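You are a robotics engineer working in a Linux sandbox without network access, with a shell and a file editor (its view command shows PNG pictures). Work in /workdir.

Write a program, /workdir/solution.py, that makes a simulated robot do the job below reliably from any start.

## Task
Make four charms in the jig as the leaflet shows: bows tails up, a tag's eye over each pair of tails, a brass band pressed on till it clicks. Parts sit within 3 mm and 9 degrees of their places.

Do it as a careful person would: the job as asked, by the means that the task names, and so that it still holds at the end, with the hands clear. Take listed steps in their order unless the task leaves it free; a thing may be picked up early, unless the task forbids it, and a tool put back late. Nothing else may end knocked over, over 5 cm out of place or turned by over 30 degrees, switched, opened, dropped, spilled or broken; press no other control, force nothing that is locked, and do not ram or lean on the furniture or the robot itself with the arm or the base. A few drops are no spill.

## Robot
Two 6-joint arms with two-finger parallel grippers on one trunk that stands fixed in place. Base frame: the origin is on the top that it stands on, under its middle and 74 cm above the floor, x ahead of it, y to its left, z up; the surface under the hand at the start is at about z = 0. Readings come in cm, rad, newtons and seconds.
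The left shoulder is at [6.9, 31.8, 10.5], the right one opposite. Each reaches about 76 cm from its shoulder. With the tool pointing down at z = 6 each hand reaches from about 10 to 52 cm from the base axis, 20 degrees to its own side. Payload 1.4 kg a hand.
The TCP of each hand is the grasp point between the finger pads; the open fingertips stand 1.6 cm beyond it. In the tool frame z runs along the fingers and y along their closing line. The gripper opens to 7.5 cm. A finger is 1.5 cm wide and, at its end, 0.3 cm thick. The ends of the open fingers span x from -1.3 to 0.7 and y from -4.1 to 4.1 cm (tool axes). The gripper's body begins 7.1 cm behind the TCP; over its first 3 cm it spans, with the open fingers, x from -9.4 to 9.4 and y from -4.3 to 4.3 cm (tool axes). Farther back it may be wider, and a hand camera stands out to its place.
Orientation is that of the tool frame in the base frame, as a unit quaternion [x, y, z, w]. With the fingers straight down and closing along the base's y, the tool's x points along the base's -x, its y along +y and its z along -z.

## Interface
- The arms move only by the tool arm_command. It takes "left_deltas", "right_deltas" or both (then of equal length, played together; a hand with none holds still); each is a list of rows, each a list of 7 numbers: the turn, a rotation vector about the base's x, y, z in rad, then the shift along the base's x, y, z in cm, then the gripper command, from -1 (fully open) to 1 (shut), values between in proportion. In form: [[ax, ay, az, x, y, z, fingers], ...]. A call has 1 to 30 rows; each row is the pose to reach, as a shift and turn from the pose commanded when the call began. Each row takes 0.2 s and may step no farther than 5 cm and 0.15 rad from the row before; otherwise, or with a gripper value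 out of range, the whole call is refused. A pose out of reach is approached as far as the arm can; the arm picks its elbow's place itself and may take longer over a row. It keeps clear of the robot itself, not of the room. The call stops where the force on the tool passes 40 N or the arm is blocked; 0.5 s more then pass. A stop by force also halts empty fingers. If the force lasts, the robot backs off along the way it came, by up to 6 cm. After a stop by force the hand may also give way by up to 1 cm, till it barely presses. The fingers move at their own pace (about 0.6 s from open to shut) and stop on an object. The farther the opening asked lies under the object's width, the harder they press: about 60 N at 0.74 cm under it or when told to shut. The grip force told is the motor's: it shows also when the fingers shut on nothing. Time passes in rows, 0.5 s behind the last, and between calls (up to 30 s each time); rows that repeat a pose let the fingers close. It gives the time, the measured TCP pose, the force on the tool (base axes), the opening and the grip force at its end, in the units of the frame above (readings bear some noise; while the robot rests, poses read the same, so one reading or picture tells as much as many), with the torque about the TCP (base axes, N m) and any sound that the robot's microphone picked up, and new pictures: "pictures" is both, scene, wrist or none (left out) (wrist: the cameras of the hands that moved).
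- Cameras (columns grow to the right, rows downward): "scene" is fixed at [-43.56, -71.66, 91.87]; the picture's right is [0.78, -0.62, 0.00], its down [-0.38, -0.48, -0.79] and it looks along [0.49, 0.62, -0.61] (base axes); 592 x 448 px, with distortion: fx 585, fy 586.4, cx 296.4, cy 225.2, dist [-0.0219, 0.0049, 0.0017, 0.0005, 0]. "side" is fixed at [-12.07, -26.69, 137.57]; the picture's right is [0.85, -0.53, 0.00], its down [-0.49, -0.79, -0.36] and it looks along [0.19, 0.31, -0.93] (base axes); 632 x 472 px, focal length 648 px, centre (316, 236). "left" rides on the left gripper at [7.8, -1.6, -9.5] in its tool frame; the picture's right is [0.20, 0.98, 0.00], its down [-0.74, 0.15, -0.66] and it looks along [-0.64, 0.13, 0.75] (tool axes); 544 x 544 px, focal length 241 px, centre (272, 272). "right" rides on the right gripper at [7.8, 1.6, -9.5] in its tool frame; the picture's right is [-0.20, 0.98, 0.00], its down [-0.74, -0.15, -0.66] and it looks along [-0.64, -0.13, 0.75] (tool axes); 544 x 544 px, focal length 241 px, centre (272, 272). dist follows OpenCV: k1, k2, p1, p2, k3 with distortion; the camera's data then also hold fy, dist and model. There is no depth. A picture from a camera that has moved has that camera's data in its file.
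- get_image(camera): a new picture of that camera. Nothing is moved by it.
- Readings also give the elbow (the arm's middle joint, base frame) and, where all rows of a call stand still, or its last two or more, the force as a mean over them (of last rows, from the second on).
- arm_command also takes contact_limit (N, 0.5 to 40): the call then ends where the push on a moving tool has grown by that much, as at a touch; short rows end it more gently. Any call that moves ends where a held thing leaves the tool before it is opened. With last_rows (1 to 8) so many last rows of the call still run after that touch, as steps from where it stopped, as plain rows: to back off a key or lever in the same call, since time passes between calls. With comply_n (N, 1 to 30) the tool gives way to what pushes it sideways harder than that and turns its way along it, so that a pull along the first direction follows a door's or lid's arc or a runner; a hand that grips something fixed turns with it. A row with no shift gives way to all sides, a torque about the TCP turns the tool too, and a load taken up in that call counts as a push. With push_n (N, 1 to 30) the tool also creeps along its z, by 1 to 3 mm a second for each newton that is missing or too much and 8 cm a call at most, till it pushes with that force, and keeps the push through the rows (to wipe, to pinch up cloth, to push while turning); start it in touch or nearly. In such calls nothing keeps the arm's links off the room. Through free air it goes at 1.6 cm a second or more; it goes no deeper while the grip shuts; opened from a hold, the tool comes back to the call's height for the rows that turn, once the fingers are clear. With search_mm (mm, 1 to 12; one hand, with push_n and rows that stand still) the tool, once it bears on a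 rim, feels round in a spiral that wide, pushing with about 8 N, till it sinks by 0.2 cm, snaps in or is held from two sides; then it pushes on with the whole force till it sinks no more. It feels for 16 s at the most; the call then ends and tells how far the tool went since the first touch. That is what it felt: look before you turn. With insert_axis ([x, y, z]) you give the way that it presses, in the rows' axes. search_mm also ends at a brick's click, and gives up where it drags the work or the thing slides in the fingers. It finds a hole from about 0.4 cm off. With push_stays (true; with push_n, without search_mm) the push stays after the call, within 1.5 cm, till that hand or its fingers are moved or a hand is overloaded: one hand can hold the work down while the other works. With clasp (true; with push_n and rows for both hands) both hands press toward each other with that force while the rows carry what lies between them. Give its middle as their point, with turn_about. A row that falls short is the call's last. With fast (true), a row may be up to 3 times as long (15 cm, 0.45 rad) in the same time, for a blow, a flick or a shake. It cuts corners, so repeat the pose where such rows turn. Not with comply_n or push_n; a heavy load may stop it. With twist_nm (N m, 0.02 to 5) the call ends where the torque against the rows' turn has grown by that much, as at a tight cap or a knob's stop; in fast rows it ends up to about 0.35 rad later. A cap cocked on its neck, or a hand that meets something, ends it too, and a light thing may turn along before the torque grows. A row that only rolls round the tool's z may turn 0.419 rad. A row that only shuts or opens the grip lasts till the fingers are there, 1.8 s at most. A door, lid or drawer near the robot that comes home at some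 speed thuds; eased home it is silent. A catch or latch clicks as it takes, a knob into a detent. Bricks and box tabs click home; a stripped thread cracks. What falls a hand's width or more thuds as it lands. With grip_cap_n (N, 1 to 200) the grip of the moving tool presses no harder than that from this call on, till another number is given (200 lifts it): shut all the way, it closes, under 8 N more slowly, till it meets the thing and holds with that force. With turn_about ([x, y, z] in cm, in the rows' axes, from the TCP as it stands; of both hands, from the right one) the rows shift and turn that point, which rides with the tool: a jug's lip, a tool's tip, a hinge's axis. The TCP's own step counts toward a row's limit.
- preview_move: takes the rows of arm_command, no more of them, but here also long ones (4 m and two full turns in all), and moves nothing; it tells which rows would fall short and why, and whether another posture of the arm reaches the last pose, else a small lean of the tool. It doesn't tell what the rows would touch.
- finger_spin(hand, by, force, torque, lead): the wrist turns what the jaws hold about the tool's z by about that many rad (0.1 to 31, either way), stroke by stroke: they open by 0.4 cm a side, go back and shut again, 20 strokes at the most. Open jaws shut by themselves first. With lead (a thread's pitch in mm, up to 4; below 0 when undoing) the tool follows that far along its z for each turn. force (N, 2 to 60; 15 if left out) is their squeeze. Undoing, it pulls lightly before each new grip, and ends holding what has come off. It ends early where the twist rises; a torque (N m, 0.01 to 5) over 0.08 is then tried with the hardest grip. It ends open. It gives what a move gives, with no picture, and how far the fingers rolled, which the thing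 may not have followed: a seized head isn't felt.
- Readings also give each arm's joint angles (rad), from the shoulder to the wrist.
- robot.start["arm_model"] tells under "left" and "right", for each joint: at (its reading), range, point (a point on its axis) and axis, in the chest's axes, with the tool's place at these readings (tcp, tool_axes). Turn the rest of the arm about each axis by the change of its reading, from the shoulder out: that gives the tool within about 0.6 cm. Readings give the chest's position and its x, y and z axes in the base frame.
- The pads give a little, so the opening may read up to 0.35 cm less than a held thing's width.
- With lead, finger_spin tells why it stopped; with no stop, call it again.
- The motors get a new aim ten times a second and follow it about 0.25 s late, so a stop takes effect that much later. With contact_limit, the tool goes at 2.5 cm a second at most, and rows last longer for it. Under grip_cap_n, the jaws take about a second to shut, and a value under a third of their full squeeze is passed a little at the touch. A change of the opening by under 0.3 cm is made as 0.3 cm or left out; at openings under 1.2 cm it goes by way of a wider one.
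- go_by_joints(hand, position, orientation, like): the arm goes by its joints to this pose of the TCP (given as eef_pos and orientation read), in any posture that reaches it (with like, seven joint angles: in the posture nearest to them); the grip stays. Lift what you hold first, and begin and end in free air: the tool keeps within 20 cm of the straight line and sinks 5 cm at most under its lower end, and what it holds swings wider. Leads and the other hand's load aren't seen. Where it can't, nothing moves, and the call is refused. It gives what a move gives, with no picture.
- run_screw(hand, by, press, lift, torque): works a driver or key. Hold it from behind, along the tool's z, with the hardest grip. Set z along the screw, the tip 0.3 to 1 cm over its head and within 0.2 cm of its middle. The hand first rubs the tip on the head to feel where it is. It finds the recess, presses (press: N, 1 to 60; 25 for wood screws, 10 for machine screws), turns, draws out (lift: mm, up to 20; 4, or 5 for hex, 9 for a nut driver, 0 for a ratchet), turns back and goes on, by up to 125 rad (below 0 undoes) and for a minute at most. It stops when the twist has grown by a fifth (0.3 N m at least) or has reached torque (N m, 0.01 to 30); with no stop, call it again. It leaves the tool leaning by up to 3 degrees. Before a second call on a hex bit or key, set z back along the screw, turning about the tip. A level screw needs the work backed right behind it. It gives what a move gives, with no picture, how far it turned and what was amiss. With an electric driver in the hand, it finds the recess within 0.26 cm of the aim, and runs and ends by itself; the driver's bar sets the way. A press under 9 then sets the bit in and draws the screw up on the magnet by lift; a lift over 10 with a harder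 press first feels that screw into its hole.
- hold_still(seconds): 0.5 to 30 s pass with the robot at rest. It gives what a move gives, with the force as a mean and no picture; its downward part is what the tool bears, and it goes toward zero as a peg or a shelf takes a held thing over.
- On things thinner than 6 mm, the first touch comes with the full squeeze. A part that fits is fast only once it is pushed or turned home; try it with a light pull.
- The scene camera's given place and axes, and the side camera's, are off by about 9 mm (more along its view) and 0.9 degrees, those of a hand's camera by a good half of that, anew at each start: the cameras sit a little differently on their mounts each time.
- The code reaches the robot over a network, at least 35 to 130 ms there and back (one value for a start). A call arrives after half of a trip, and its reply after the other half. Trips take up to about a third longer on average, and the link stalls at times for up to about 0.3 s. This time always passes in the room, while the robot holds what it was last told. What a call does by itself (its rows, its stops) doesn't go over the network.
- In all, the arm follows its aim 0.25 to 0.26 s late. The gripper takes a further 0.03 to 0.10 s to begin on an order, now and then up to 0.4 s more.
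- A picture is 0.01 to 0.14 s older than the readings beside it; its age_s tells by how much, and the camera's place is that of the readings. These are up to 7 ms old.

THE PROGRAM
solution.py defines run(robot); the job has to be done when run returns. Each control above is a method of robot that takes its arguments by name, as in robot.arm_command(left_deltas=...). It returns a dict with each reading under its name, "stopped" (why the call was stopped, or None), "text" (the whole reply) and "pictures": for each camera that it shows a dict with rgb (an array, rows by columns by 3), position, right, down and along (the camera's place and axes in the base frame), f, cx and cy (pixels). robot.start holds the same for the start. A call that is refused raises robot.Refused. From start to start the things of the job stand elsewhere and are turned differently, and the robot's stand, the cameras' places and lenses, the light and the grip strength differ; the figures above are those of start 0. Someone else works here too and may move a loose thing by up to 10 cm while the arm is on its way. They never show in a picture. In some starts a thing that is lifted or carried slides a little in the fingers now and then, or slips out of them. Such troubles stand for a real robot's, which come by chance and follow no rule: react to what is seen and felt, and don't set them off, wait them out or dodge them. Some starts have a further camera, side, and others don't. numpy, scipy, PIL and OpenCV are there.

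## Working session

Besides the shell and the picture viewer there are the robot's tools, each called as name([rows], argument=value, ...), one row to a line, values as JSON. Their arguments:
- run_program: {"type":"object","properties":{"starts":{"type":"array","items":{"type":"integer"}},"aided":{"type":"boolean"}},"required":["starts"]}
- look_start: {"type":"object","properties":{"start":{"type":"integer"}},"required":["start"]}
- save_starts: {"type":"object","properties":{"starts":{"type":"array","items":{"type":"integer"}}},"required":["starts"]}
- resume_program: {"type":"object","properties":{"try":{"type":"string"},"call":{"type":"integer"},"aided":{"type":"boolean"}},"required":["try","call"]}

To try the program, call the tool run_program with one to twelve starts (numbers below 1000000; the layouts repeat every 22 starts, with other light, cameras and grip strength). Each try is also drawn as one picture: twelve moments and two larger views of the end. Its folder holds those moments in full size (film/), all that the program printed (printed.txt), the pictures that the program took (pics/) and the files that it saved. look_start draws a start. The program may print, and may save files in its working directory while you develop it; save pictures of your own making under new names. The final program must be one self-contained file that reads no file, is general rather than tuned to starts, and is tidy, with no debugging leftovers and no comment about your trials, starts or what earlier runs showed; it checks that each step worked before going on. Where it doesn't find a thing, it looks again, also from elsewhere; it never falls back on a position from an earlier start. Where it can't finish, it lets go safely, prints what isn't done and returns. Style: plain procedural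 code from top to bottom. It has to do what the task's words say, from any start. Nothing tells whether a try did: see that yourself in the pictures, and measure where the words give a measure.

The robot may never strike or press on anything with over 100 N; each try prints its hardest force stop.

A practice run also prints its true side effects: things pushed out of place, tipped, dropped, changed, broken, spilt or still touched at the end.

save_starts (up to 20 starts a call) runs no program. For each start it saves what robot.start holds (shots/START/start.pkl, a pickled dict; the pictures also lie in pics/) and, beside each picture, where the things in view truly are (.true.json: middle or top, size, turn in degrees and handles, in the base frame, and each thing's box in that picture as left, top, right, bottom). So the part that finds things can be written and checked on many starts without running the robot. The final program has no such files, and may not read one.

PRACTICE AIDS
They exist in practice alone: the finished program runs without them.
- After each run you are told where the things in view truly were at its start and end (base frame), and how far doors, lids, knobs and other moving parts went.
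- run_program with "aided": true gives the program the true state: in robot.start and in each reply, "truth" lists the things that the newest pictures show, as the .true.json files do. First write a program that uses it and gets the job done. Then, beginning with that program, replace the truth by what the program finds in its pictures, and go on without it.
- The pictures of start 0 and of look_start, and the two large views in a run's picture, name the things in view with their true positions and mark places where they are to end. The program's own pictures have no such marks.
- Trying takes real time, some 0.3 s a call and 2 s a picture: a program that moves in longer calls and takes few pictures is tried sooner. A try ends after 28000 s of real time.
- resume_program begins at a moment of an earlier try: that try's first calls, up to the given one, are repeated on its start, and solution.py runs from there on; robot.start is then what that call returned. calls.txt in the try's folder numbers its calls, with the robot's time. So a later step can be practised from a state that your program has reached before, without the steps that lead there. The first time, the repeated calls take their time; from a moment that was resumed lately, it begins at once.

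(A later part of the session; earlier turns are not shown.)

```bash
cd /workdir && cat src/b_shapes.py src/c_see.py
```

```text
# ---------------------------------------------------------------- shapes
# A shape is a set of boxes, which hide things and must be kept clear of, and a
# table of points on its edges. A row of that table holds: the point, the edge's
# direction, its outward side, the change of colour to that side (0: any), when
# it is an outline (1: its wall faces the camera, -1: faces away, 0: always) and,
# for a point on the axis of a round rod, the rod's radius and the angle round its end.

ANY, DARKER, LIGHTER = (0, 0, 0), (-0.58, -0.58, -0.58), (0.58, 0.58, 0.58)
GREENER, REDDER, BLUER = (-0.7, 0.7, 0), (0.7, -0.7, 0), (-0.4, -0.2, 0.9)
STATIONS = (9.9, 3.3, -3.3, -9.9)
POCKET_X, SADDLE_X, PLATE, SEAT, TAIL_TOP = 2.05, -1.9, 0.8, 2.6, 4.8
EYE_X = 1.9
FIXTURES = ('jig', 'holder', 'rest')
SLOTS = [(x, y) for x in (-3.2, 3.2) for y in (3.6, -3.6)]
BERTHS = [(-3.0, y) for y in (6.6, 2.2, -2.2, -6.6)]


def box(x0, x1, y0, y1, z0, z1):
    return [[x0, y0, z0], [x1, y1, z1]]


def edge(a, b, out, colour, when=0, spacing=0.45):
    a, b = np.array(a, float), np.array(b, float)
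    count = max(1, round(norm(b - a) / spacing) - 1)
    return [[*(a + (b - a) * (k + 1) / (count + 1)), *(b - a), *out, *colour, when, 0, 0]
            for k in range(count)]


def rim(x0, x1, y0, y1, z, colour, when=0):
    corners = [(x0, y0, z), (x0, y1, z), (x1, y1, z), (x1, y0, z)]
    sides = [(-1, 0, 0), (0, 1, 0), (1, 0, 0), (0, -1, 0)]
    return [row for k in range(4) for row in edge(corners[k], corners[(k + 1) % 4], sides[k], colour, when)]


def arc(x, y, z, radius, colour, when=0, angles=range(0, 360, 30)):
    return [[x + radius * c, y + radius * s, z, -s, c, 0, c, s, 0, *colour, when, 0, 0]
            for c, s in ((np.cos(a * DEG), np.sin(a * DEG)) for a in angles)]


def rod(heights, radius, colour, angles=(0, 180)):
    return [[0, 0, z, 0, 0, 1, 0, 0, 0, *colour, 0, radius, a * DEG] for z in heights for a in angles]


def slab(x, y, height):
    return rim(-x, x, -y, y, height, GREENER, -1) + rim(-x, x, -y, y, 0, GREENER, 1)


def jig_shape():
    boxes, edges = [box(-4.25, 4.25, -15, 15, 0, PLATE)], slab(4.25, 15, PLATE)
    edges += rim(-4.055, -2.945, -5.52, 5.52, PLATE, ANY)
    for x in (-3.25, 3.25):
        for y in (-14, 14):
            boxes.append(box(x - 0.4, x + 0.4, y - 0.4, y + 0.4, PLATE, 1.02))
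            edges += arc(x, y, 1.02, 0.41, LIGHTER, -1)
    for y in STATIONS:
        x0, x1 = SADDLE_X - 0.55, SADDLE_X + 0.55
        boxes += [box(POCKET_X - 1, POCKET_X + 1, y - 2.9, y + 2.9, PLATE, 1.7),
                  box(x0, x1, y - 1.4, y + 1.4, PLATE, SEAT),
                  box(x0, x1, y - 1.4, y - 1, SEAT, 3.3), box(x0, x1, y + 1, y + 1.4, SEAT, 3.3)]
        edges += rim(POCKET_X - 1, POCKET_X + 1, y - 2.9, y + 2.9, 1.7, DARKER)
        edges += rim(x0, x1, y - 1, y + 1, SEAT, DARKER)[:3] + rim(x0, x1, y - 1, y + 1, SEAT, DARKER)[4:7]
        for side in (-1, 1):
            edges += edge((x0, y + side * 1.4, 3.3), (x1, y + side * 1.4, 3.3), (0, side, 0), DARKER, 0, 0.3)
    return boxes, edges


def holder_shape():
    edges = slab(5.2, 7.2, 1.6)
    for x, y in SLOTS:
        edges += rim(x - 0.6, x + 0.6, y - 2.5, y + 2.5, 1.6, LIGHTER, 1)
    return [box(-5.2, 5.2, -7.2, 7.2, 0, 1.6)], edges


def rest_shape():
    boxes = [box(-6.6, 6.6, -8.8, 8.8, 0, 0.8)] + [box(x - 0.3, x + 0.3, -8.3, 8.3, 0.8, 1.8) for x in (-4.8, -1.3)]
    return boxes, slab(6.6, 8.8, 0.8)


def leaflet_shape():
    edges = edge((0, -21, 0), (0, 21, 0), (-1, 0, 0), GREENER, 0, 1.0)
    for side in (-1, 1):
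        edges += edge((0, side * 21, 0), (5.8, side * 21, 8), (0, side, 0), GREENER, 0, 0.6)
    return [box(z * 0.72, 19.5, -21, 21, z, z + 2) for z in range(0, 26, 2)], edges


def bow_shape():
    edges = rod(np.arange(2.3, 3.8, 0.2), 0.2, GREENER) + rod([3.8], 0.2, GREENER, (60, 90, 120))
    edges += rod(np.arange(0.9, 1.7, 0.2), 0.36, REDDER)
    return [box(-0.4, 0.4, -2.3, 2.3, 0, 1.8), box(-0.22, 0.22, -0.22, 0.22, 1.8, 4.0)], edges


def tag_shape():
    edges = []
    for z, when in ((0, 1), (0.3, -1)):
        for side in (-1, 1):
            edges += edge((-1.8, side * 0.9, z), (1.8, side * 0.9, z), (0, side, 0), GREENER, when, 0.3)
            edges += arc(side * 1.7, 0, z, 0.9, GREENER, when, np.arange(-75, 76, 15) + 90 - side * 90)
    return [box(-2.4, 2.4, -0.8, 0.8, 0, 0.3)], edges


def band_shape():
    edges = arc(0, 0, 0.92, 0.59, BLUER, 0, range(0, 360, 15)) + arc(0, 0, 0.06, 0.59, BLUER, 1, range(0, 360, 30))
    edges += arc(0, 0, 0.9, 0.27, LIGHTER)
    return [box(-0.55, 0.55, -0.55, 0.55, 0, 0.95)], edges


SHAPES = {kind: tuple(np.array(rows, float) for rows in make())
          for kind, make in (('jig', jig_shape), ('holder', holder_shape), ('rest', rest_shape),
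                             ('leaflet', leaflet_shape), ('bow', bow_shape), ('tag', tag_shape),
                             ('band', band_shape))}

# Corners of the two fingers of the right hand, y counted outward from the pad; the left hand is its mirror image.
FINGERS = np.array([
    [[0.54, 0.027, 1.547], [0.615, 0.276, 1.556], [0.66, 0.76, -1.265], [0.702, 2.366, -5.161],
     [-0.675, -0.025, 1.327], [-3.902, 0.129, -2.667]],
    [[0.522, 0.026, 1.545], [0.601, 0.286, 1.553], [0.609, 0.768, -1.171], [0.597, 2.441, -5.167],
     [-0.608, -0.028, 1.404], [-4.061, 0.138, -2.484]]])
TIP = 1.6


def finger_edges(hand, gap):
    rows = []
    for corners, side, inner_gap in zip(FINGERS, (-SIDE[hand], SIDE[hand]), (4.8, 0.8)):
        c = (corners + [0, gap / 2, 0]) * [1, side, 1]
        rows += edge(c[0], c[1], (0, 0, 1), ANY, 0, 0.08)
        rows += edge(c[1], c[2], (0, side, 0), ANY, 0, 0.22) + edge(c[2], c[3], (0, side, 0), ANY, 0, 0.3)
        if gap > inner_gap:
            rows += edge(c[0], c[4], (0, -side, 0), ANY, 0, 0.25) + edge(c[4], c[5], (0, -side, 0), ANY, 0, 0.35)
    return np.array(rows)


# ---------------------------------------------------------------- pictures

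def view_of(hand, picture):
    """A picture with the arm's readings and its maps of colour."""
    rgb = picture['rgb'].astype(np.float32)
    soft = cv2.GaussianBlur(rgb, (0, 0), 0.8)
    total = soft.sum(2) + 15
    return dict(hand=hand, rgb=rgb, q=arms[hand]['q'], gap=arms[hand]['gap'], f=picture['f'],
                centre=np.array([picture['cx'], picture['cy']]) - 0.5, light=total / 3,
                red=(soft[..., 0] - soft[..., 1]) / total, yellow=(soft[..., 1] - soft[..., 2]) / total)


def colour_mask(view, colour):
    red, yellow = view['red'], view['yellow']
    if colour == 'green':
        return (red < -0.2) & (yellow > 0.04)
    if colour == 'grey':
        return (abs(red) < 0.1) & (abs(yellow) < 0.05) & (view['light'] > 45)
    if colour == 'wood':
        return (red > 0.02) & (red + 2 * yellow > 0.17)
    if colour == 'brass':
        return (red > -0.05) & (yellow > 0.18)
    return red > 0.3


def pixels(view, points):
    return points[..., :2] / np.maximum(points[..., 2:], 0.5) * view['f'] + view['centre']


def tool_pose(hand, q=None):
    """Where the tool truly is, as far as the filter knows."""
    arm = arms[hand]
    return forward(hand, (arm['q'] if q is None else q) + arm['bias'] + arm['play'])


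def pose_of(name):
    thing = things[name]
    return tool_pose(thing['hand']) @ thing['pose'] if thing['hand'] else thing['pose']


def camera_pose(view):
    return tool_pose(view['hand'], view['q']) @ arms[view['hand']]['mount']


def corners_of(boxes):
    return np.array([[b[i, 0], b[j, 1], b[k, 2]] for b in boxes for i in (0, 1) for j in (0, 1) for k in (0, 1)])


def gripper_mask(view):
    """True where the hand's own fingers and body fill the picture."""
    if 'mask' not in view:
        finger = np.array([[0.7, -0.05, 1.62], [0.7, 0.36, 1.62], [-0.75, -0.05, 1.55], [0.7, 2.6, -5.2],
                           [0.7, -0.05, -6.5], [-4.1, -0.05, -2.4], [-7, 0, -7], [-7, 3, -7], [0.7, 2.6, -6.5]])
        hulls = [(finger + [0, view['gap'] / 2, 0]) * [1, side, 1] for side in (-1, 1)]
        hulls.append(corners_of(np.array([box(-9, 1, -6, 6, -14, -6)])))
        mask = np.zeros(view['light'].shape, np.uint8)
        for hull in hulls:
            uv = pixels(view, apply(inv(arms[view['hand']]['mount']), hull))
            cv2.fillConvexPoly(mask, cv2.convexHull(np.rint(uv).astype(np.int32)), 1)
        view['mask'] = cv2.dilate(mask, np.ones((3, 3))) > 0
    return view['mask']


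def in_sight(view, uv):
    at = np.rint(uv).astype(int)
    inside = ((at >= 4) & (at < np.array(view['light'].shape[::-1]) - 4)).all(-1)
    at = at * inside[..., None]
    return inside & ~gripper_mask(view)[at[..., 1], at[..., 0]]


def behind(points, eye, boxes):
    """True for the points that one of the boxes hides from the eye."""
    ray = (eye - points)[:, None] + 1e-9
    a = (boxes[:, 0] + 0.03 - points[:, None]) / ray
    b = (boxes[:, 1] - 0.03 - points[:, None]) / ray
    enter, leave = np.minimum(a, b).max(2), np.maximum(a, b).min(2)
    return ((enter < leave) & (enter > 0) & (enter < 1)).any(1)


def outline(view, edges, X):
    """Of edges at pose X before the camera: the points on view, their outward normals in the picture, their colours."""
    point, along, out, colour = (edges[:, k:k + 3].copy() for k in (0, 3, 6, 9))
    when, radius, angle = edges[:, 12:].T
    ray = inv(X)[:3, 3] - point
    ray /= norm(ray, axis=1)[:, None]
    r = radius > 0
    across = np.cross(along[r], ray[r])
    across /= norm(across, axis=1)[:, None] + 1e-9
    out[r] = np.cos(angle[r, None]) * across + np.sin(angle[r, None]) * np.cross(ray[r], across)
    along[r] = np.cross(ray[r], out[r])
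    point += radius[:, None] * out
    uv = pixels(view, apply(X, point))
    normal = (pixels(view, apply(X, point + 1e-3 * along)) - uv)[:, ::-1] * [1, -1]
    normal *= np.sign(((pixels(view, apply(X, point + 1e-3 * out)) - uv) * normal).sum(1))[:, None]
    normal /= norm(normal, axis=1)[:, None] + 1e-12
    shown = (when * (ray * out).sum(1) >= 0) & (apply(X, point)[:, 2] > 2)
    return point[shown], normal[shown], colour[shown]


def nearest_steps(view, uv, normal, colour, reach):
    """Along each normal, the offset and the strength of the best step in colour."""
    s = np.arange(-reach - 2.5, reach + 2.6, 0.5)
    profile = 0
    for k in (-1, 0, 1):
        at = (uv[:, None] + normal[:, None] * s[:, None] + k * (normal[:, ::-1] * [1, -1])[:, None]).astype(np.float32)
        profile = profile + cv2.remap(view['rgb'], at[..., 0], at[..., 1], cv2.INTER_LINEAR, None, cv2.BORDER_REPLICATE) / 3
    taps = (-0.06, -0.25, -0.5, -0.48, 0, 0.48, 0.5, 0.25, 0.06)
    slope = sum(tap * profile[:, k:len(s) - 8 + k] for k, tap in enumerate(taps))
    s = s[4:-4]
    step = np.where(colour.any(1)[:, None], np.einsum('nsc,nc->ns', slope, colour), norm(slope, axis=2))
    peak = (step[:, 1:-1] >= step[:, :-2]) & (step[:, 1:-1] > step[:, 2:])
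    k = np.argmax(peak * step[:, 1:-1] * np.exp(-0.5 * (s[1:-1] / reach) ** 2), 1) + 1
    n = np.arange(len(uv))
    a, b, c = step[n, k - 1], step[n, k], step[n, k + 1]
    return s[k] + np.clip(0.25 * (a - c) / np.minimum(a - 2 * b + c, -1e-6), -0.5, 0.5), b * peak[n, k - 1]


def fit_edges(sights, X0, prior, start, reaches):
    """Moves a shape from pose X0 (before the camera) until its edges meet those in the pictures.

    sights lists (view, edges, test for points that can be seen). Gives the move, its
    covariance, the number of points on view and the share of them that met an edge.
    """
    move, stiffness = np.array(start, float), inv(prior)
    for reach in reaches:
        X = X0 @ to_pose(move)
        found, count = [], 0
        for view, edges, visible in sights:
            point, normal, colour = outline(view, edges, X)
            keep = visible(point, X)
            if keep.sum() < 6:
                return move, prior, 0, 0.0
            point, normal, colour = point[keep], normal[keep], colour[keep]
            uv = pixels(view, apply(X, point))
            offset, strength = nearest_steps(view, uv, normal, colour, reach)
            found.append(np.c_[point, normal, uv + normal * offset[:, None]][strength > 6])
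            count += len(point)
        point, normal, target = np.split(np.vstack(found), [3, 5], axis=1)
        noise = max(0.25, reach / 10) ** 2 * (1 + len(point) / 20)
        for width in np.array([1, 0.5, 0.25, 0.2, 0.2]) * max(reach, 2.5):
            X = X0 @ to_pose(move)
            seen = apply(X, point)
            miss = ((target - pixels(view, seen)) * normal).sum(1)
            pull = np.c_[normal, -(normal * seen[:, :2]).sum(1) / seen[:, 2]] * view['f'] / seen[:, 2:]
            J = np.c_[np.cross(point, pull @ X[:3, :3]), pull @ X0[:3, :3]]
            weighted = J.T / (1 + (miss / width) ** 2) / noise
            covariance = inv(weighted @ J + stiffness)
            move = move + covariance @ (weighted @ miss - stiffness @ move)
    return move, covariance, count, (abs(miss) < 1).sum() / count


def calibrate_mount(hand, views):
    """Finds the camera's true place on the hand from the outlines of the fingers."""
    X0 = inv(arms[hand]['mount'])
    axis = np.arange(-1.5, 1.51, 0.1)
    shifts = np.stack(np.meshgrid(axis, axis, axis), -1).reshape(-1, 3)
    image = np.mean([cv2.GaussianBlur(np.sqrt(view['rgb']), (0, 0), 1.5) for view in views], 0)
    du, dv = cv2.Sobel(image, -1, 1, 0), cv2.Sobel(image, -1, 0, 1)
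    score = 0
    for point, normal, _ in zip(*outline(views[0], finger_edges(hand, views[0]['gap']), X0)):
        u, v = np.clip(np.rint(pixels(views[0], apply(X0, point + shifts))), 0, len(image) - 1).astype(int).T
        score = score + np.minimum(norm(du[v, u] * normal[0] + dv[v, u] * normal[1], axis=1), 3)
    sights = [(view, finger_edges(hand, view['gap']), lambda point, X: np.ones(len(point), bool)) for view in views]
    prior = np.diag([0.02] * 3 + [1.0] * 3) ** 2
    move, _, _, share = fit_edges(sights, X0, prior, np.r_[0, 0, 0, shifts[score.argmax()]], (6, 3, 2))
    arms[hand]['mount'] = inv(X0 @ to_pose(move))
    return share


# ---------------------------------------------------------------- the filter
# Its state has six numbers for each thing (a small move of it) and two sets of six for
# each arm: the joints' lasting bias, and their play, which fades as the arm moves on.

BIAS = np.array([0.01, 0.03, 0.03, 0.04, 0.04, 0.04])
PLAY = np.array([0.003, 0.004, 0.005, 0.006, 0.004, 0.004])
ON_TABLE = (0.001, 0.001, 0.2, 4.0, 4.0, 0.01)
FIT_ERROR = (0.002, 0.002, 0.002, 0.01, 0.01, 0.01)


def slot(key):
    if key not in world['slots']:
        world['slots'].append(key)
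        world['cov'] = np.pad(world['cov'], (0, 6))
    k = 6 * world['slots'].index(key)
    return slice(k, k + 6)


def set_spread(key, spread):
    s = slot(key)
    world['cov'][s, :] = world['cov'][:, s] = 0
    world['cov'][s, s] = np.diag(np.square(spread))


def set_thing(name, pose, spread, hand=None):
    things[name] = dict(things.get(name, {}), kind=name.split()[0], pose=pose, hand=hand)
    set_spread(name, spread)


def fade_play(hand, q):
    arm, s = arms[hand], slot((hand, 'play'))
    keep = 0.97 * np.exp(-norm(q - arm['q_seen']) / 0.4) if (q != arm['q_seen']).any() else 1.0
    world['cov'][s, :] *= keep
    world['cov'][:, s] *= keep
    world['cov'][s, s] += np.diag(PLAY ** 2 * (1 - keep ** 2))
    arm.update(play=arm['play'] * keep, q_seen=q)


def align(view, name, start=None, reaches=(8, 4, 2), least=0.55, gate=60):
    """Matches a thing in a picture, beginning at pose start if given; if it fits, the filter learns from it."""
    hand, thing = view['hand'], things[name]
    fade_play(hand, view['q'])
    camera = camera_pose(view)
    pose = pose_of(name)
    H = np.zeros((6, len(world['cov'])))
    H[:, slot(name)] = np.eye(6)
    if not thing['hand']:
        tool = tool_pose(hand, view['q'])
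        J = [to_vector(inv(pose) @ tool @ inv(tool_pose(hand, view['q'] + 1e-5 * e)) @ pose) / 1e-5 for e in np.eye(6)]
        H[:, slot((hand, 'bias'))] = H[:, slot((hand, 'play'))] = np.transpose(J)
    prior = H @ world['cov'] @ H.T + np.diag(np.square(FIT_ERROR))
    blockers = [(inv(pose_of(other)) @ pose, SHAPES[things[other]['kind']][0]) for other in things
                if norm(pose_of(other)[:3, 3] - pose[:3, 3]) < 20 and (other != name or name in FIXTURES)]

    def visible(point, X):
        keep = in_sight(view, pixels(view, apply(X, point)))
        for T, boxes in blockers:
            keep &= ~behind(apply(T, point), apply(T, inv(X)[:3, 3]), boxes)
        return keep

    first = np.zeros(6) if start is None else to_vector(inv(pose) @ start)
    move, covariance, count, share = fit_edges([(view, SHAPES[thing['kind']][1], visible)],
                                               inv(camera) @ pose, prior, first, reaches)
    surprise = move @ inv(prior) @ move
    trace('align', name, count, round(share, 2), round(surprise, 1), move, np.sqrt(np.diag(covariance)))
    if count < 0.15 * len(SHAPES[thing['kind']][1]) or share < least or surprise > gate:
        return False
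    gain = world['cov'] @ H.T @ inv(prior)
    change = gain @ move
    world['cov'] -= gain @ (prior - covariance) @ gain.T
    for key in world['slots']:
        if key in things:
            things[key]['pose'] = things[key]['pose'] @ to_pose(change[slot(key)])
        elif key[0] in HANDS:
            arms[key[0]][key[1]] = arms[key[0]][key[1]] + change[slot(key)]
    return True


# ---------------------------------------------------------------- the table from above

CELL = 0.5
GRID = np.stack(np.meshgrid(np.arange(-10, 80, CELL), np.arange(-95, 95, CELL), indexing='ij'), -1)


def top_map(views, colour, height):
    """Per cell of the table: 1 where the views show that colour, -1 where another, 0 where unseen."""
    votes, weights = 0, 0
    points = np.dstack([GRID, np.full(GRID.shape[:2], height)])
    for view in views:
        camera = camera_pose(view)
        seen = apply(inv(camera), points)
        uv = pixels(view, seen).astype(np.float32)
        steepness = (camera[2, 3] - height) / norm(seen, axis=2)
        weight = in_sight(view, uv) * (seen[..., 2] > 2) * (steepness > 0.3) * steepness ** 2
        mask = colour_mask(view, colour).astype(np.float32)
        votes = votes + weight * (2 * cv2.remap(mask, uv[..., 0], uv[..., 1], cv2.INTER_LINEAR) - 1)
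        weights = weights + weight
    return (votes / (weights + 0.01)).astype(np.float32)


def plan_view(x, y):
    return [(-x - 1.5, x + 1.5, -y - 1.5, y + 1.5, -1), (-x, x, -y, y, 1)]


# Per fixture: its colour, the height at which that is looked for, and the patches that do (1) and don't (-1) have it.
LOOKS = {'jig': ('grey', 1.0, plan_view(4.25, 15)),
         'holder': ('wood', 1.2, plan_view(5.4, 7.4)),
         'rest': ('wood', 0.7, plan_view(6.6, 8.8)),
         'leaflet': ('grey', 0.0, [(-2.5, 5, -26, 26, -1), (0, 12, -21, 21, 1)])}


def best_match(views, name):
    """The score (up to 1) and the pose of the place on the table that looks most like a fixture."""
    colour, height, patches = LOOKS[name]
    image = top_map(views, colour, height)
    axis = np.arange(-28, 28.1, CELL)
    offsets = np.stack(np.meshgrid(axis, axis, [0], indexing='ij'), -1)[:, :, 0]
    best = (-1, EYE)
    for yaw in np.arange(-90, 90, 4) * DEG:
        x, y, _ = apply(turn('z', -yaw), offsets).transpose(2, 0, 1)
        kernel = np.zeros(x.shape, np.float32)
        for x0, x1, y0, y1, sign in patches:
            kernel[(x >= x0) & (x <= x1) & (y >= y0) & (y <= y1)] = sign
        kernel /= 2 * np.where(kernel > 0, (kernel > 0).sum(), (kernel < 0).sum())
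        score = cv2.filter2D(image, -1, kernel, borderType=cv2.BORDER_CONSTANT)
        cell = np.unravel_index(score.argmax(), score.shape)
        if score[cell] > best[0]:
            best = (score[cell], shift(*GRID[cell]) @ turn('z', yaw))
    return best


def begin(robot):
    world.clear(), arms.clear(), things.clear()
    world.update(robot=robot, slots=[], cov=np.zeros((0, 0)))
    arms.update({hand: dict(grip=-1.0, bias=np.zeros(6), play=np.zeros(6)) for hand in HANDS})
    take_readings(robot.start)
    for hand, arm in arms.items():
        picture = robot.start['pictures'][hand]
        camera = shift(*picture['position'])
        camera[:3, :3] = Rotation.from_matrix(np.transpose([picture[k] for k in ('right', 'down', 'along')])).as_matrix()
        arm.update(aim=arm['read'], mount=inv(arm['read']) @ camera, q_seen=arm['q'])
        set_spread((hand, 'bias'), BIAS)
        set_spread((hand, 'play'), PLAY)
```

```bash
cd /workdir && cat src/d_plan.py src/e_find.py
```

```text
# ---------------------------------------------------------------- keeping clear

# Balls (x, y, z, radius) that fill a finger, y counted from its pad, and the rest of the hand.
FINGER_BALLS = np.array([(x, r, z, r) for z, r, xs in (
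    (1.4, 0.16, (-0.5, -0.15, 0.15, 0.45)), (1.0, 0.2, (-0.8, -0.4, 0, 0.42)), (0.5, 0.24, (-1.2, -0.65, -0.1, 0.4)),
    (-0.2, 0.32, (-1.7, -1, -0.3, 0.35)), (-1.3, 0.45, (-2.5, -1.2, 0.2)), (-3, 0.9, (-3.6, -1.8, 0)),
    (-5.2, 1.4, (-5.2, -2.8, -0.5))) for x in xs])
BODY_BALLS = np.array([(x, y, -9.3, 2.8) for x in (-7, -4.4, -1.5) for y in (-2.6, 2.6)]
                      + [(-4.4, 0, -13, 4.2), (-4.4, 0, -16.6, 4.2)])
STAND = np.array([box(-6, 5.5, -5.5, 5.5, 0, 10), box(-30, 3, -3, 3, 0, 70)], float)
BASE_PLATE = np.array([box(-4.5, 4.5, -10.5, 10.5, 0, 0.3)], float)


def balls(hand, q, gap):
    """Balls (x, y, z, radius) that fill the hand, and those that fill the arm."""
    shoulder, elbow, end, tool = links(hand, q)
    fingers = [(FINGER_BALLS + [0, gap / 2, 0, 0]) * [1, side, 1, 1] for side in (-1, 1)]
    camera = [(7.8, -1.6 * SIDE[hand], -10.3, 2.7), (3.5, -SIDE[hand], -12, 1.6)]
    on_hand = np.vstack([*fingers, BODY_BALLS, camera])
    on_hand[:, :3] = apply(tool, on_hand[:, :3])
    on_arm = [(*base_of(hand)[:2], 4.5, 4.3)] + [(*apply(shoulder, (0, 0, z)), 4.2) for z in (0, 6, 12, 18)]
    on_arm += [(*elbow[:3, 3], 5.5)] + [(*apply(elbow @ turn('y', BEND), (-6, 0, z)), 4) for z in (2, 9, 16)]
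    on_arm += [(*end[:3, 3], 4.5), (*apply(end @ turn('y', q[3] + BEND), (-7, 0, DROP)), 4.2)]
    return on_hand, np.array(on_arm)


def gap_to_boxes(spheres, pose, boxes):
    centres = apply(inv(pose), spheres[:, :3])[:, None]
    outside = np.maximum(boxes[:, 0] - centres, centres - boxes[:, 1])
    distance = norm(np.maximum(outside, 0), axis=2) + np.minimum(outside.max(2), 0)
    return distance.min(1) - spheres[:, 3]


def gap_between(a, b):
    return (norm(a[:, None, :3] - b[:, :3], axis=2) - a[:, 3:] - b[:, 3]).min()


def other(hand):
    return HANDS[hand == 'left']


def clearance(hand, q, gap, ignore=(), with_other=False):
    """The least room, in cm, round the arm at these joint angles; below 0 if it can't be there."""
    spare = min((q - LIMITS[:, 0]).min(), (LIMITS[:, 1] - q).min(), q[2] - BEND - 0.25) - 0.05
    if spare < 0:
        return spare - 1
    on_hand, on_arm = balls(hand, q, gap)
    moving = np.vstack([on_hand, on_arm[3:]])
    room = [(moving[:, 2] - moving[:, 3]).min(), gap_to_boxes(moving, EYE, STAND).min() - 0.5,
            gap_between(on_hand, on_arm[:5]) - 0.5,
            world['left edge'] + 0.5 - (moving[:, 1] + moving[:, 3]).max()]
    room += [gap_to_boxes(on_hand, shift(*base_of(h)[:2]), BASE_PLATE).min() for h in HANDS]
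    for name, thing in things.items():
        if name == 'leaflet':
            room.append(gap_to_boxes(moving, thing['pose'], SHAPES[name][0]).min() - 0.7)
        elif not thing['hand'] and name not in ignore and norm(thing['pose'][:3, 3] - on_hand[0, :3]) < 30:
            room.append(gap_to_boxes(on_hand, thing['pose'], SHAPES[thing['kind']][0]).min())
    if with_other:
        room.append(gap_between(moving, np.vstack(balls(other(hand), arms[other(hand)]['q'], 7.5)[::-1])) - 2)
    else:
        room.append(gap_between(moving, np.array([(*base_of(other(hand)), 7.0)])))
    return min(room)


def route(hand, goal):
    """Joint angles to pass through on the way to goal, or None."""
    arm = arms[hand]
    start = joints(hand, tool_pose(hand))
    gap = max(arm['gap'], (1 - arm['grip']) * 3.76)
    need = min(1.0, clearance(hand, start, gap, (), True) - 0.3, clearance(hand, goal, gap, (), True) - 0.3)
    lowest = min(forward(hand, start)[2, 3], forward(hand, goal)[2, 3], 10) - 0.7

    def free(a, b):
        return all(forward(hand, q)[2, 3] > lowest and clearance(hand, q, gap, (), True) > need
                   for q in np.linspace(a, b, int(abs(a - b).max() / 0.07) + 3)[1:])

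    vias = [polar(hand, swing * DEG, radius, height, lean * DEG) for swing in range(-100, 101, 20)
            for radius, height, lean in ((16, 15, 0), (24, 16, 10), (32, 16, 20))]
    vias.sort(key=lambda q: norm(q - start) + norm(q - goal))
    drawn_in = [[polar(hand, q[0], radius, 15) for q in (start, goal)] for radius in (24, 16)]
    for stops in [[]] + [[q] for q in vias[:12]] + drawn_in:
        if all(free(a, b) for a, b in zip([start, *stops], [*stops, goal])):
            return [*stops, goal]
    return None


def travel(hand, goal, **options):
    """Takes the tool through free air to a pose; False if there is no way or it is stopped."""
    arm = arms[hand]
    stops = route(hand, joints(hand, goal))
    trace('travel', hand, goal[:3, 3], stops and len(stops))
    if stops is None:
        return False
    pace = 0.8 if any(thing['hand'] == hand for thing in things.values()) else 1.0
    return not play({hand: joint_path(hand, [q - arm['bias'] for q in stops], pace)}, **options)['stopped']


def park(hand):
    """Draws the arm in and turns it as far from the other one as the room allows."""
    for swing in (70, 50, 30, 15, 0):
        q = polar(hand, swing * DEG * SIDE[hand], 17, 15)
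        if clearance(hand, q, 7.5) > 1.5:
            return norm(q - arms[hand]['q']) < 0.2 or travel(hand, forward(hand, q))
    return False


# ---------------------------------------------------------------- grasps

TIP_HEIGHT = {'bow': 2.15, 'tag': -0.3, 'band': 0.25}   # of the fingertips over the part's underside
PAD_HEIGHT = {'bow': 2.9, 'tag': 0.15, 'band': 0.6}     # of the middle of the hold


def seat_of(kind, station):
    """Where a part belongs."""
    x, z = {'bow': (POCKET_X, PLATE), 'tag': (POCKET_X - EYE_X, SEAT), 'band': (POCKET_X, SEAT + 0.3)}[kind]
    return pose_of('jig') @ shift(x, STATIONS[station], z)


def hold(kind, yaw, lean):
    """The tool's pose in the part's frame."""
    rise = PAD_HEIGHT[kind] - TIP_HEIGHT[kind] - 0.6 * abs(np.sin(lean))
    return shift(z=PAD_HEIGHT[kind]) @ downward(yaw, lean) @ shift(z=rise / np.cos(lean) - TIP)


def holds_for(kind):
    """The (cost, hold, width between the pads) of the ways to hold an upright part."""
    ways = {'bow': [(yaw, 0.3 if yaw % 180 else 0, 0.4) for yaw in range(0, 360, 15)],
            'tag': [(0, 0, 1.8), (180, 0, 1.8), (90, 2.5, 5.2), (270, 2.5, 5.2)],
            'band': [(yaw, 0, 1.2) for yaw in range(0, 360, 15)]}[kind]
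    return [(cost + 3 * abs(lean), hold(kind, yaw * DEG, lean), width)
            for yaw, cost, width in ways for lean in np.arange(-40, 41, 10) * DEG]


def spins_for(kind):
    """The turns that leave a part looking the same."""
    return [turn('z', yaw * DEG) for yaw in range(0, 360, {'bow': 180, 'tag': 360, 'band': 15}[kind])]


def above(T):
    """The pose from which the tool goes down to T."""
    rise = max(4.0, 10.5 - T[2, 3])
    return shift(*(-0.6 * rise * T[:2, 2]), rise) @ T


def strain(hand, T, gap, ignore):
    """How awkward it is to work at a pose; infinite if the arm can't."""
    q = joints(hand, T)
    room = clearance(hand, q, gap, ignore)
    if room < 0.03 or clearance(hand, joints(hand, above(T)), gap, ignore) < 0.3:
        return np.inf
    spare = np.r_[q - LIMITS[:, 0], LIMITS[:, 1] - q]
    return 0.1 / (room + 0.03) + np.maximum(0.35 - spare, 0).sum() * 4 + max(1.1 - q[2], 0) * 3 + 0.1 * abs(q[5])


def plan_transfer(source, holds, targets, ignore):
    """The easiest way to take a part from its pose to one of the targets, or None."""
    best, least, known = None, np.inf, {}
    for cost, G, width in sorted(holds, key=lambda way: way[0]):
        for hand in HANDS if cost < least else ():
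            taking = cost + strain(hand, source @ G, width + 1.0, ignore[:1])
            for target in targets if taking < least else ():
                T = target @ G
                key = (hand, width, *T[:3].round(2).flat)
                if key not in known:
                    known[key] = strain(hand, T, width + 0.8, ignore) + 0.4 * (1 + T[0, 0])
                if taking + known[key] < least:
                    least = taking + known[key]
                    best = dict(cost=least, hand=hand, hold=G, width=width, target=target)
    return best


# ---------------------------------------------------------------- finding things

LOOSE = {'bow': (0.01, 0.01, 0.02, 0.25, 0.25, 0.01), 'tag': (0.002, 0.002, 0.05, 0.3, 0.3, 0.01),
         'band': (0.001, 0.001, 0.001, 0.3, 0.3, 0.01)}


def floor_at(point, reach=0.0):
    """The height of the table, or of a fixture, at or near this point."""
    top = 0.0
    for name in FIXTURES:
        if name in things:
            boxes = SHAPES[name][0]
            xy = apply(inv(pose_of(name)), point)[:2]
            near = norm(np.maximum(np.maximum(boxes[:, 0, :2] - xy, xy - boxes[:, 1, :2]), 0), axis=1) <= reach
            top = max([top, *boxes[near, 1, 2]])
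    return top


def add_part(kind, pose):
    world['count'] = world.get('count', 0) + 1
    name = f"{kind} {world['count']}"
    set_thing(name, pose, LOOSE[kind])
    return name


def on_ray(view, uv, height):
    camera = camera_pose(view)
    ray = camera[:3, :3] @ [*((uv - view['centre']) / view['f']), 1]
    return camera[:3, 3] + ray * (height - camera[2, 3]) / min(ray[2], -1e-3)


def in_work_area(point, eye):
    leaflet = inv(pose_of('leaflet'))
    hidden = behind(apply(leaflet, [point]), apply(leaflet, eye), SHAPES['leaflet'][0])[0]
    inside = gap_to_boxes(np.array([[*point, 0]]), pose_of('leaflet'), SHAPES['leaflet'][0])[0] < 0.3
    return world['right edge'] < point[1] < world['left edge'] and -8 < point[0] < 62 and not hidden and not inside


def spot_bands(view):
    """The places (of their undersides) and the distances of the bands that a picture shows."""
    mask = cv2.morphologyEx((colour_mask(view, 'brass') & ~gripper_mask(view)).astype(np.uint8),
                            cv2.MORPH_CLOSE, np.ones((5, 5)))
    _, _, stats, _ = cv2.connectedComponentsWithStats(mask)
    eye = camera_pose(view)[:3, 3]
    spots = []
    for left, top, width, height, area in stats[1:]:
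        uv = np.array([left + (width - 1) / 2, top + (height - 1) / 2])
        for level in (0, PLATE, 1.6):
            point = on_ray(view, uv, level + 0.85)
            if floor_at(point, 0.4) < level + 0.15:
                break
        distance = norm(point - eye)
        size = np.sqrt(area) * apply(inv(camera_pose(view)), point)[2] / view['f']
        if 0.55 < size < 1.7 and distance < 60 and in_work_area(point, eye):
            spots.append((np.r_[point[:2], level], distance))
    return spots


def find_edges_of_table(views):
    green = top_map(views, 'green', 0.0)[(GRID[:, 0, 0] > 0) & (GRID[:, 0, 0] < 65)]
    across = GRID[0, (green > 0.3).sum(0) * CELL > 4, 1]
    world['left edge'], world['right edge'] = across.max(), across.min()


def look_round(swings):
    """Takes pictures with each arm turned by these angles toward its own side."""
    views = []
    for swing in swings:
        for radius, height, lean in ((20, 16, 0), (25, 20, 16 * DEG)):
            for hand in HANDS:
                q = polar(hand, swing * DEG * SIDE[hand], radius, height, lean)
                if clearance(hand, q, 7.5, (), True) > 1.5 and travel(hand, forward(hand, q), pictures='wrist'):
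                    views.append(view_of(hand, world['reply']['pictures'][hand]))
    return views


def first_survey():
    """Draws both arms in and looks ahead and inward, where the arms have room at any stand."""
    play({hand: joint_path(hand, [polar(hand, arms[hand]['q'][0], 20, 16)]) for hand in HANDS})
    near, far = (20, 16, 0), (25, 20, 16 * DEG)
    views = []
    for left, right in (((0, far), (0, far)), ((0, near), (35, far)), ((0, near), (65, near)), ((-35, far), (0, near)),
                        ((-65, near), (0, near))):
        goals = {hand: polar(hand, swing * DEG, *ring) for hand, (swing, ring) in zip(HANDS, (left, right))}
        moves = {hand: joint_path(hand, [q]) for hand, q in goals.items() if norm(q - arms[hand]['q']) > 0.1}
        reply = play(moves, pictures='wrist')
        views += [view_of(hand, reply['pictures'][hand]) for hand in moves]
    return views


def find_jig(views):
    matches = sorted([(*best_match([view], 'jig'), view) for view in views], key=lambda match: -match[0])
    seen_by = set()
    for score, pose, view in matches:
        if not seen_by:
            set_thing('jig', pose, ON_TABLE)
        if score > 0.4 and align(view, 'jig', best_match([view], 'jig')[1], (16, 8, 4, 2), 0.7):
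            seen_by.add(view['hand'])
    if not seen_by:
        del things['jig']
    return seen_by


def find_fixture(views, name):
    score, pose = best_match(views, name)
    trace('fixture', name, score, pose[:2, 3])
    if score > 0.62:
        set_thing(name, pose, (0.001, 0.001, 0.06, 1, 1, 0.01))
        if sum(align(view, name, None, (10, 5, 2), 0.7) for view in views):
            return True
        del things[name]
    return False


def find_bands(views):
    groups = []
    for point, distance in sorted([spot for view in views for spot in spot_bands(view)], key=lambda spot: spot[1]):
        for group in groups:
            if norm(group[0][:2] - point[:2]) < 0.8 + distance / 40:
                group.append(point)
                break
        else:
            groups.append([point])
    trace('bands', [(g[0].round(1), len(g)) for g in groups])
    for group in groups:
        things[add_part('band', shift(*group[0]))]['doubt'] = 3 / len(group) ** 2


def survey():
    views = first_survey()
    for hand in HANDS:
        share = calibrate_mount(hand, [view for view in views if view['hand'] == hand])
        trace('mount', hand, share)
    if not find_jig(views) or not find_fixture(views, 'leaflet'):
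        return False
    find_edges_of_table(views)
    park('left')
    views += look_round([45])
    find_edges_of_table(views)
    trace('edges', world['left edge'], world['right edge'])
    find_fixture(views, 'holder'), find_fixture(views, 'rest')
    for kind, fixture, places, z in (('bow', 'holder', SLOTS, 0.8), ('tag', 'rest', BERTHS, 1.8)):
        for x, y in places:
            name = add_part(kind, pose_of(fixture) @ shift(x, y, z))
            things[name]['home'] = (fixture, shift(x, y, z))
    find_bands(views)
    return True
```

```bash
cd /workdir && cat src/f_job.py; cat mk.py dev.py lib.py
```

```text
# ---------------------------------------------------------------- fine moves

def look(hand, names=()):
    """Learns from the hand's newest picture; gives the view and those of the named things that it shows."""
    view = view_of(hand, world['reply']['pictures'][hand])
    near = [name for name in FIXTURES if norm(pose_of(name)[:2, 3] - tool_pose(hand)[:2, 3]) < 30]
    seen = [name for name in near if align(view, name)]
    return view, seen + [name for name in names if align(view, name, None, (6, 3, 2))]


def move(hand, goal, step=2.0, **options):
    """Goes straight to a pose nearby, making up for the joints' known errors."""
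    q = joints(hand, arms[hand]['aim']) + joints(hand, goal) - joints(hand, tool_pose(hand))
    return play({hand: line_path(hand, forward(hand, q), step)}, **options)


def servo(hand, goal_of, names, tolerance, tries):
    """Moves and looks until the tool is at a goal that the pictures refine; False if a thing is lost from view."""
    for _ in range(tries):
        move(hand, goal_of(), pictures='wrist')
        seen = look(hand, names)[1]
        miss = (goal_of() @ shift(z=TIP) - tool_pose(hand) @ shift(z=TIP))[:3, 3]
        trace('miss', miss, arms[hand]['force'], seen, world['reply']['stopped'])
        if norm(miss[:2]) < tolerance and abs(miss[2]) < 1.5 * tolerance:
            break
    return True


def set_fingers(hand, gap, **options):
    arms[hand]['grip'] = grip_for(gap)
    play({hand: [arms[hand]['aim']] * 2}, pictures='wrist', **options)


def rise(hand):
    move(hand, shift(z=2.2) @ tool_pose(hand), 0.8)
    move(hand, above(shift(z=-2.2) @ tool_pose(hand)), pictures='wrist')


# ---------------------------------------------------------------- the job

SQUEEZE = {'bow': 15, 'tag': 30, 'band': 200}
ENTRY = {'bow': 0.9, 'tag': 2.2, 'band': 1.9}       # height over its seat at which a part meets the jig or the tails
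ORDER = [(kind, 0) for kind in ('bow', 'tag', 'band')] + [(kind, k) for kind in ('bow', 'tag', 'band') for k in (1, 2, 3)]


def parts_at(station):
    return [name for name in things if things[name].get('station') == station]


def find_again(hand, name):
    view, seen = look(hand)
    thing = things[name]
    if 'home' in thing:
        fixture, place = thing['home']
        if fixture not in seen:
            trace('MOVED', fixture)
            if not find_fixture([view], fixture):
                return False
        set_thing(name, pose_of(fixture) @ place, LOOSE[thing['kind']])
    else:
        spots = [point for point, _ in spot_bands(view) if norm(point - thing['pose'][:3, 3]) < 2.5]
        if not spots:
            trace('GONE', name)
            del things[name]
            for point, distance in spot_bands(view):
                if distance < 35 and all(norm(point[:2] - t['pose'][:2, 3]) > 3 for t in things.values() if t['kind'] in LOOSE):
                    add_part('band', shift(*point))
            return False
        set_thing(name, shift(*min(spots, key=lambda point: norm(point - thing['pose'][:3, 3]))), LOOSE['band'])
    return align(view, name, None, (6, 3, 2), 0.45)


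def pick(name, plan):
    hand, G, kind = plan['hand'], plan['hold'], things[name]['kind']
    arm = arms[hand]
    park(other(hand))
    arm['grip'] = grip_for(plan['width'] + 1.0)
    if not travel(hand, above(pose_of(name) @ G), pictures='wrist') or not find_again(hand, name):
        return False
    servo(hand, lambda: shift(z=4.0) @ pose_of(name) @ G, [name], 0.5, 1)
    servo(hand, lambda: shift(z=1.8) @ pose_of(name) @ G, [name], 0.2, 3)
    servo(hand, lambda: pose_of(name) @ G, [name], 0.1, 4)
    off = to_vector(inv(tool_pose(hand)) @ pose_of(name) @ G)
    set_fingers(hand, 0, grip_cap_n=SQUEEZE[kind])
    trace('closed', name, arm['gap'], off)
    if not plan['width'] - 0.3 < arm['gap'] < plan['width'] + 0.2:
        trace('MISSED', name, arm['gap'])
        set_fingers(hand, plan['width'] + 1.0)
        rise(hand)
        return False
    look(hand)
    things[name].pop('home', None)
    things[name]['gripped'] = to_pose(off * [0, 1, 0, 1, 0, 1]) @ inv(G)
    set_thing(name, things[name]['gripped'], (0.01, 0.01, 0.01, 0.1, 0.1, 0.1), hand)
    rise(hand)
    return holding(hand, plan)


def holding(hand, plan):
    return arms[hand]['gap'] > plan['width'] - 0.3


def track(hand, name):
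    view, _ = look(hand)
    if things[name]['kind'] == 'tag':
        set_thing(name, things[name]['gripped'], (0.01, 0.02, 0.01, 0.1, 0.05, 0.05), hand)
        align(view, name)


def insert(name, plan, station):
    hand, kind = plan['hand'], things[name]['kind']
    spin = turn('z', yaw_of(inv(seat_of(kind, station)) @ plan['target']))

    def goal(z, aside=(0, 0)):
        return shift(*aside, z) @ seat_of(kind, station) @ spin @ inv(things[name]['pose'])

    if not travel(hand, above(goal(0)), pictures='wrist') or not holding(hand, plan):
        return False
    track(hand, name)
    for aside in ((0, 0), (0.15, 0), (-0.15, 0), (0, 0.15), (0, -0.15)):
        servo(hand, lambda: goal(ENTRY[kind] + 1.2, aside), [], 0.25, 2)
        track(hand, name)
        servo(hand, lambda: goal(ENTRY[kind] + 0.25, aside), [], 0.07, 6)
        if not holding(hand, plan):
            return False
        for z in {'bow': (0.6, 0.3, 0), 'tag': (1.9, 1.4, 0.7, 0), 'band': (1.6, 1.1, 0.3)}[kind]:
            move(hand, goal(z, aside if z > ENTRY[kind] - 0.5 else (0, 0)), 0.4, pictures='wrist')
            look(hand)
            short = (tool_pose(hand) - goal(z))[:3, 3]
            trace('down', name, z, short, arms[hand]['force'])
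            if short[2] > 0.55:
                trace('BLOCKED', name, z, short)
                move(hand, shift(z=1.5) @ tool_pose(hand), 0.8, pictures='wrist')
                break
        else:
            return True
    return False


def press(hand):
    """Pushes the band down, a little harder each time, until it clicks."""
    arm = arms[hand]
    for _ in range(14):
        reply = play({hand: line_path(hand, shift(z=-0.5) @ arm['aim'], 0.25)})
        trace('press', arm['force'], arm['read'][:3, 3], reply.get('heard'), reply['stopped'])
        if reply.get('heard') or reply['stopped']:
            break
    trace('PRESSED', arm['force'][2], reply.get('heard'), reply['stopped'])
    play({hand: line_path(hand, shift(z=-0.3) @ arm['read'], 1.0)}, pictures='wrist')
    return 'snap' in str(reply.get('heard'))


def fit_part(kind, station):
    for _ in range(5):
        targets = [seat_of(kind, station) @ spin for spin in spins_for(kind)]
        loose = [name for name in things if things[name]['kind'] == kind and 'station' not in things[name]]
        plans = {name: plan_transfer(pose_of(name), holds_for(kind), targets, [name, *parts_at(station)]) for name in loose}
        plans = {name: plan for name, plan in plans.items() if plan}
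        if not plans:
            trace('NOPLAN', kind, station, loose)
            return False
        name = min(plans, key=lambda n: plans[n]['cost'] + things[n].get('doubt', 0))
        plan = plans[name]
        hand = plan['hand']
        trace('plan', name, station, hand, plan['cost'], plan['hold'][:3, 2], plan['width'])
        if pick(name, plan) and insert(name, plan, station) and (kind != 'band' or press(hand)):
            set_fingers(hand, plan['width'] + 0.9)
            set_thing(name, pose_of(name), (0.02, 0.02, 0.03, 0.15, 0.15, 0.05))
            set_thing(name, seat_of(kind, station), (0.02, 0.02, 0.03, 0.15, 0.15, 0.02))
            things[name]['station'] = station
            look(hand, [name])
            rise(hand)
            ok = name in look(hand, [name])[1]
            trace('result', name, ok, to_vector(inv(seat_of(kind, station)) @ pose_of(name)))
            return True
        if name in things and things[name]['hand']:
            trace('LOST', name, arms[hand]['gap'], world['reply']['stopped'])
            spot = tool_pose(hand)
            set_fingers(hand, plan['width'] + 1.0)
            del things[name]
            move(hand, shift(z=14 - spot[2, 3]) @ spot, pictures='both')
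    return False


def run(robot):
    begin(robot)
    if not survey():
        print('Not done: the jig, the leaflet or the parts were not found.')
        return
    failed = set()
    for kind, station in ORDER:
        if station not in failed and not fit_part(kind, station):
            failed.add(station)
            print(f'Not done: charm {station + 1} has no {kind}.')
    play({hand: [arms[hand]['aim']] for hand in HANDS}, pictures='both')
# builds solution.py: python3 mk.py [extra.py] [try call]   (try call: embeds that moment's state for resume_program)
import sys,glob,pickle,base64
a=sys.argv[1:]; extra=open(a.pop(0)).read() if a and a[0].endswith('.py') else ''
s=''.join(open(f).read() for f in sorted(glob.glob('src/*.py')))
s+='''

_tf = open('trace.txt', 'w')
np.set_printoptions(precision=3, suppress=True, linewidth=200)
def trace(*a):
    print(world.get('n'), *a, file=_tf, flush=True)
    if a[0].isupper(): print(world.get('n'), *a)
'''+extra
if a:
    st=pickle.load(open(f'runs/{a[0]}/states.pkl','rb'))[int(a[1])]
    s+=f'''
def begin(robot):
    import pickle, base64
    t, a, w = pickle.loads(base64.b64decode({base64.b64encode(st)!r}))
    things.update(t); arms.update(a); world.update(w, robot=robot); take_readings(robot.start)
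def survey(): return True
'''
s+=open('dev.py').read()
compile(s,'solution.py','exec'); open('solution.py','w').write(s)


# ---- development recorder
import pickle as _pickle, time as _time, traceback as _tb, copy as _copy
_run = run
def _snap():
    return _pickle.dumps((things, arms, {k: v for k, v in world.items() if k not in ('robot', 'reply', 'view', 'views')}))
class _Rec:
    def __init__(s, robot):
        s._r = robot; s.start = robot.start; s.Refused = robot.Refused; s.log = []; s.states = []; s._put('start', {}, robot.start)
    def _put(s, name, kw, r):
        d = dict(r)
        d['pictures'] = {k: {a: (cv2.imencode('.png', b[..., ::-1], [cv2.IMWRITE_PNG_COMPRESSION, 1])[1].tobytes() if a == 'rgb' else b) for a, b in p.items()} for k, p in (r.get('pictures') or {}).items()}
        s.log.append((name, kw, d))
    def __getattr__(s, name):
        f = getattr(s._r, name)
        def g(**kw):
            state = _snap(); r = f(**kw); s.states.append(state); s._put(name, kw, r); world['n'] = len(s.log) - 1; return r
        return g
def run(robot):
    rec = _Rec(robot); t0 = _time.time()
    try: _run(rec)
    except Exception: print(_tb.format_exc())
    rec.states.append(_snap())
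    print('calls', len(rec.log), 'real', round(_time.time() - t0), 'cpu', round(_time.process_time()))
    _pickle.dump(rec.log, open('log.pkl', 'wb')); _pickle.dump(rec.states, open('states.pkl', 'wb'))
from lg import *
from geo import zoom
from montage import montage
import glob as _g, types
VERB=[True]
def trace(*a):
    if VERB[0]: print(*a)
for _f in sorted(_g.glob('/workdir/src/*.py')): exec(compile(open(_f).read(),_f,'exec'))
def views_from(L,ks,hands=HANDS):
    out=[]
    for k in ks:
        r=dec(L[k][2])
        if 'time' in r: take_readings(r)
        for h in hands:
            if h in r['pictures']: v=view_of(h,r['pictures'][h]); v['k']=k; out.append(v)
    return out
def start_from(L): begin(types.SimpleNamespace(start=dec(L[0][2])))
def overlay(view,names,win=(0,0,544,400),s=2,mask=False):
    im=zoom(np.clip(255*(view['rgb']/255)**.8,0,255).astype(np.uint8),*win,s,0)
    for n in names:
        X=inv(camera_pose(view))@pose_of(n); P,N,C=outline(view,SHAPES[things[n]['kind']][1],X)
        if not len(P): continue
        keep=in_sight(view,pixels(view,apply(X,P)))&~behind(P,inv(X)[:3,3],SHAPES[things[n]['kind']][0])
        for u in pixels(view,apply(X,P[keep])): cv2.circle(im,tuple(((u+.5-win[:2])*s*4).astype(int)),5,(255,255,0) if things[n]['kind'] in('bow','tag','band') else (255,0,255),-1,cv2.LINE_AA,2)
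    if mask:
        cs,_=cv2.findContours(gripper_mask(view).astype(np.uint8),cv2.RETR_LIST,cv2.CHAIN_APPROX_NONE)
        for c in cs: cv2.polylines(im,[((c+.5-win[:2])*s).astype(np.int32)],True,(0,255,255))
    return im
def xyy(T): return np.r_[T[:3,3],np.degrees(np.arctan2(T[1,0],T[0,0]))]
class Try:
    def __init__(s,d): s.L=load(d); s.S=pickle.load(open(f'runs/{d}/states.pkl','rb'))
    def at(s,k,before=False,hand=None):
        """state after the program has digested reply k (or before), and the view of reply k"""
        t,a,w=pickle.loads(s.S[k-1 if before else k]); things.clear(); things.update(t); arms.clear(); arms.update(a); world.clear(); world.update(w)
        r=dec(s.L[k][2])
        if 'time' in r: take_readings(r)
        hs=[h for h in HANDS if h in r['pictures'] and hand in (None,h)]
        return view_of(hs[0],r['pictures'][hs[0]]) if hs else None
def sheet(ims,out,n=3):
    ims=list(ims)
    while len(ims)%n and len(ims)>n: ims.append(ims[0]*0)
    cv2.imwrite(out,np.vstack([np.hstack(ims[i:i+n]) for i in range(0,len(ims),n)]))
def around(view,p,h):
    u=pixels(view,apply(inv(camera_pose(view)),p)); u=np.clip(np.rint(u).astype(int),h,544-h); return (u[0]-h,u[1]-h,u[0]+h,u[1]+h)
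```

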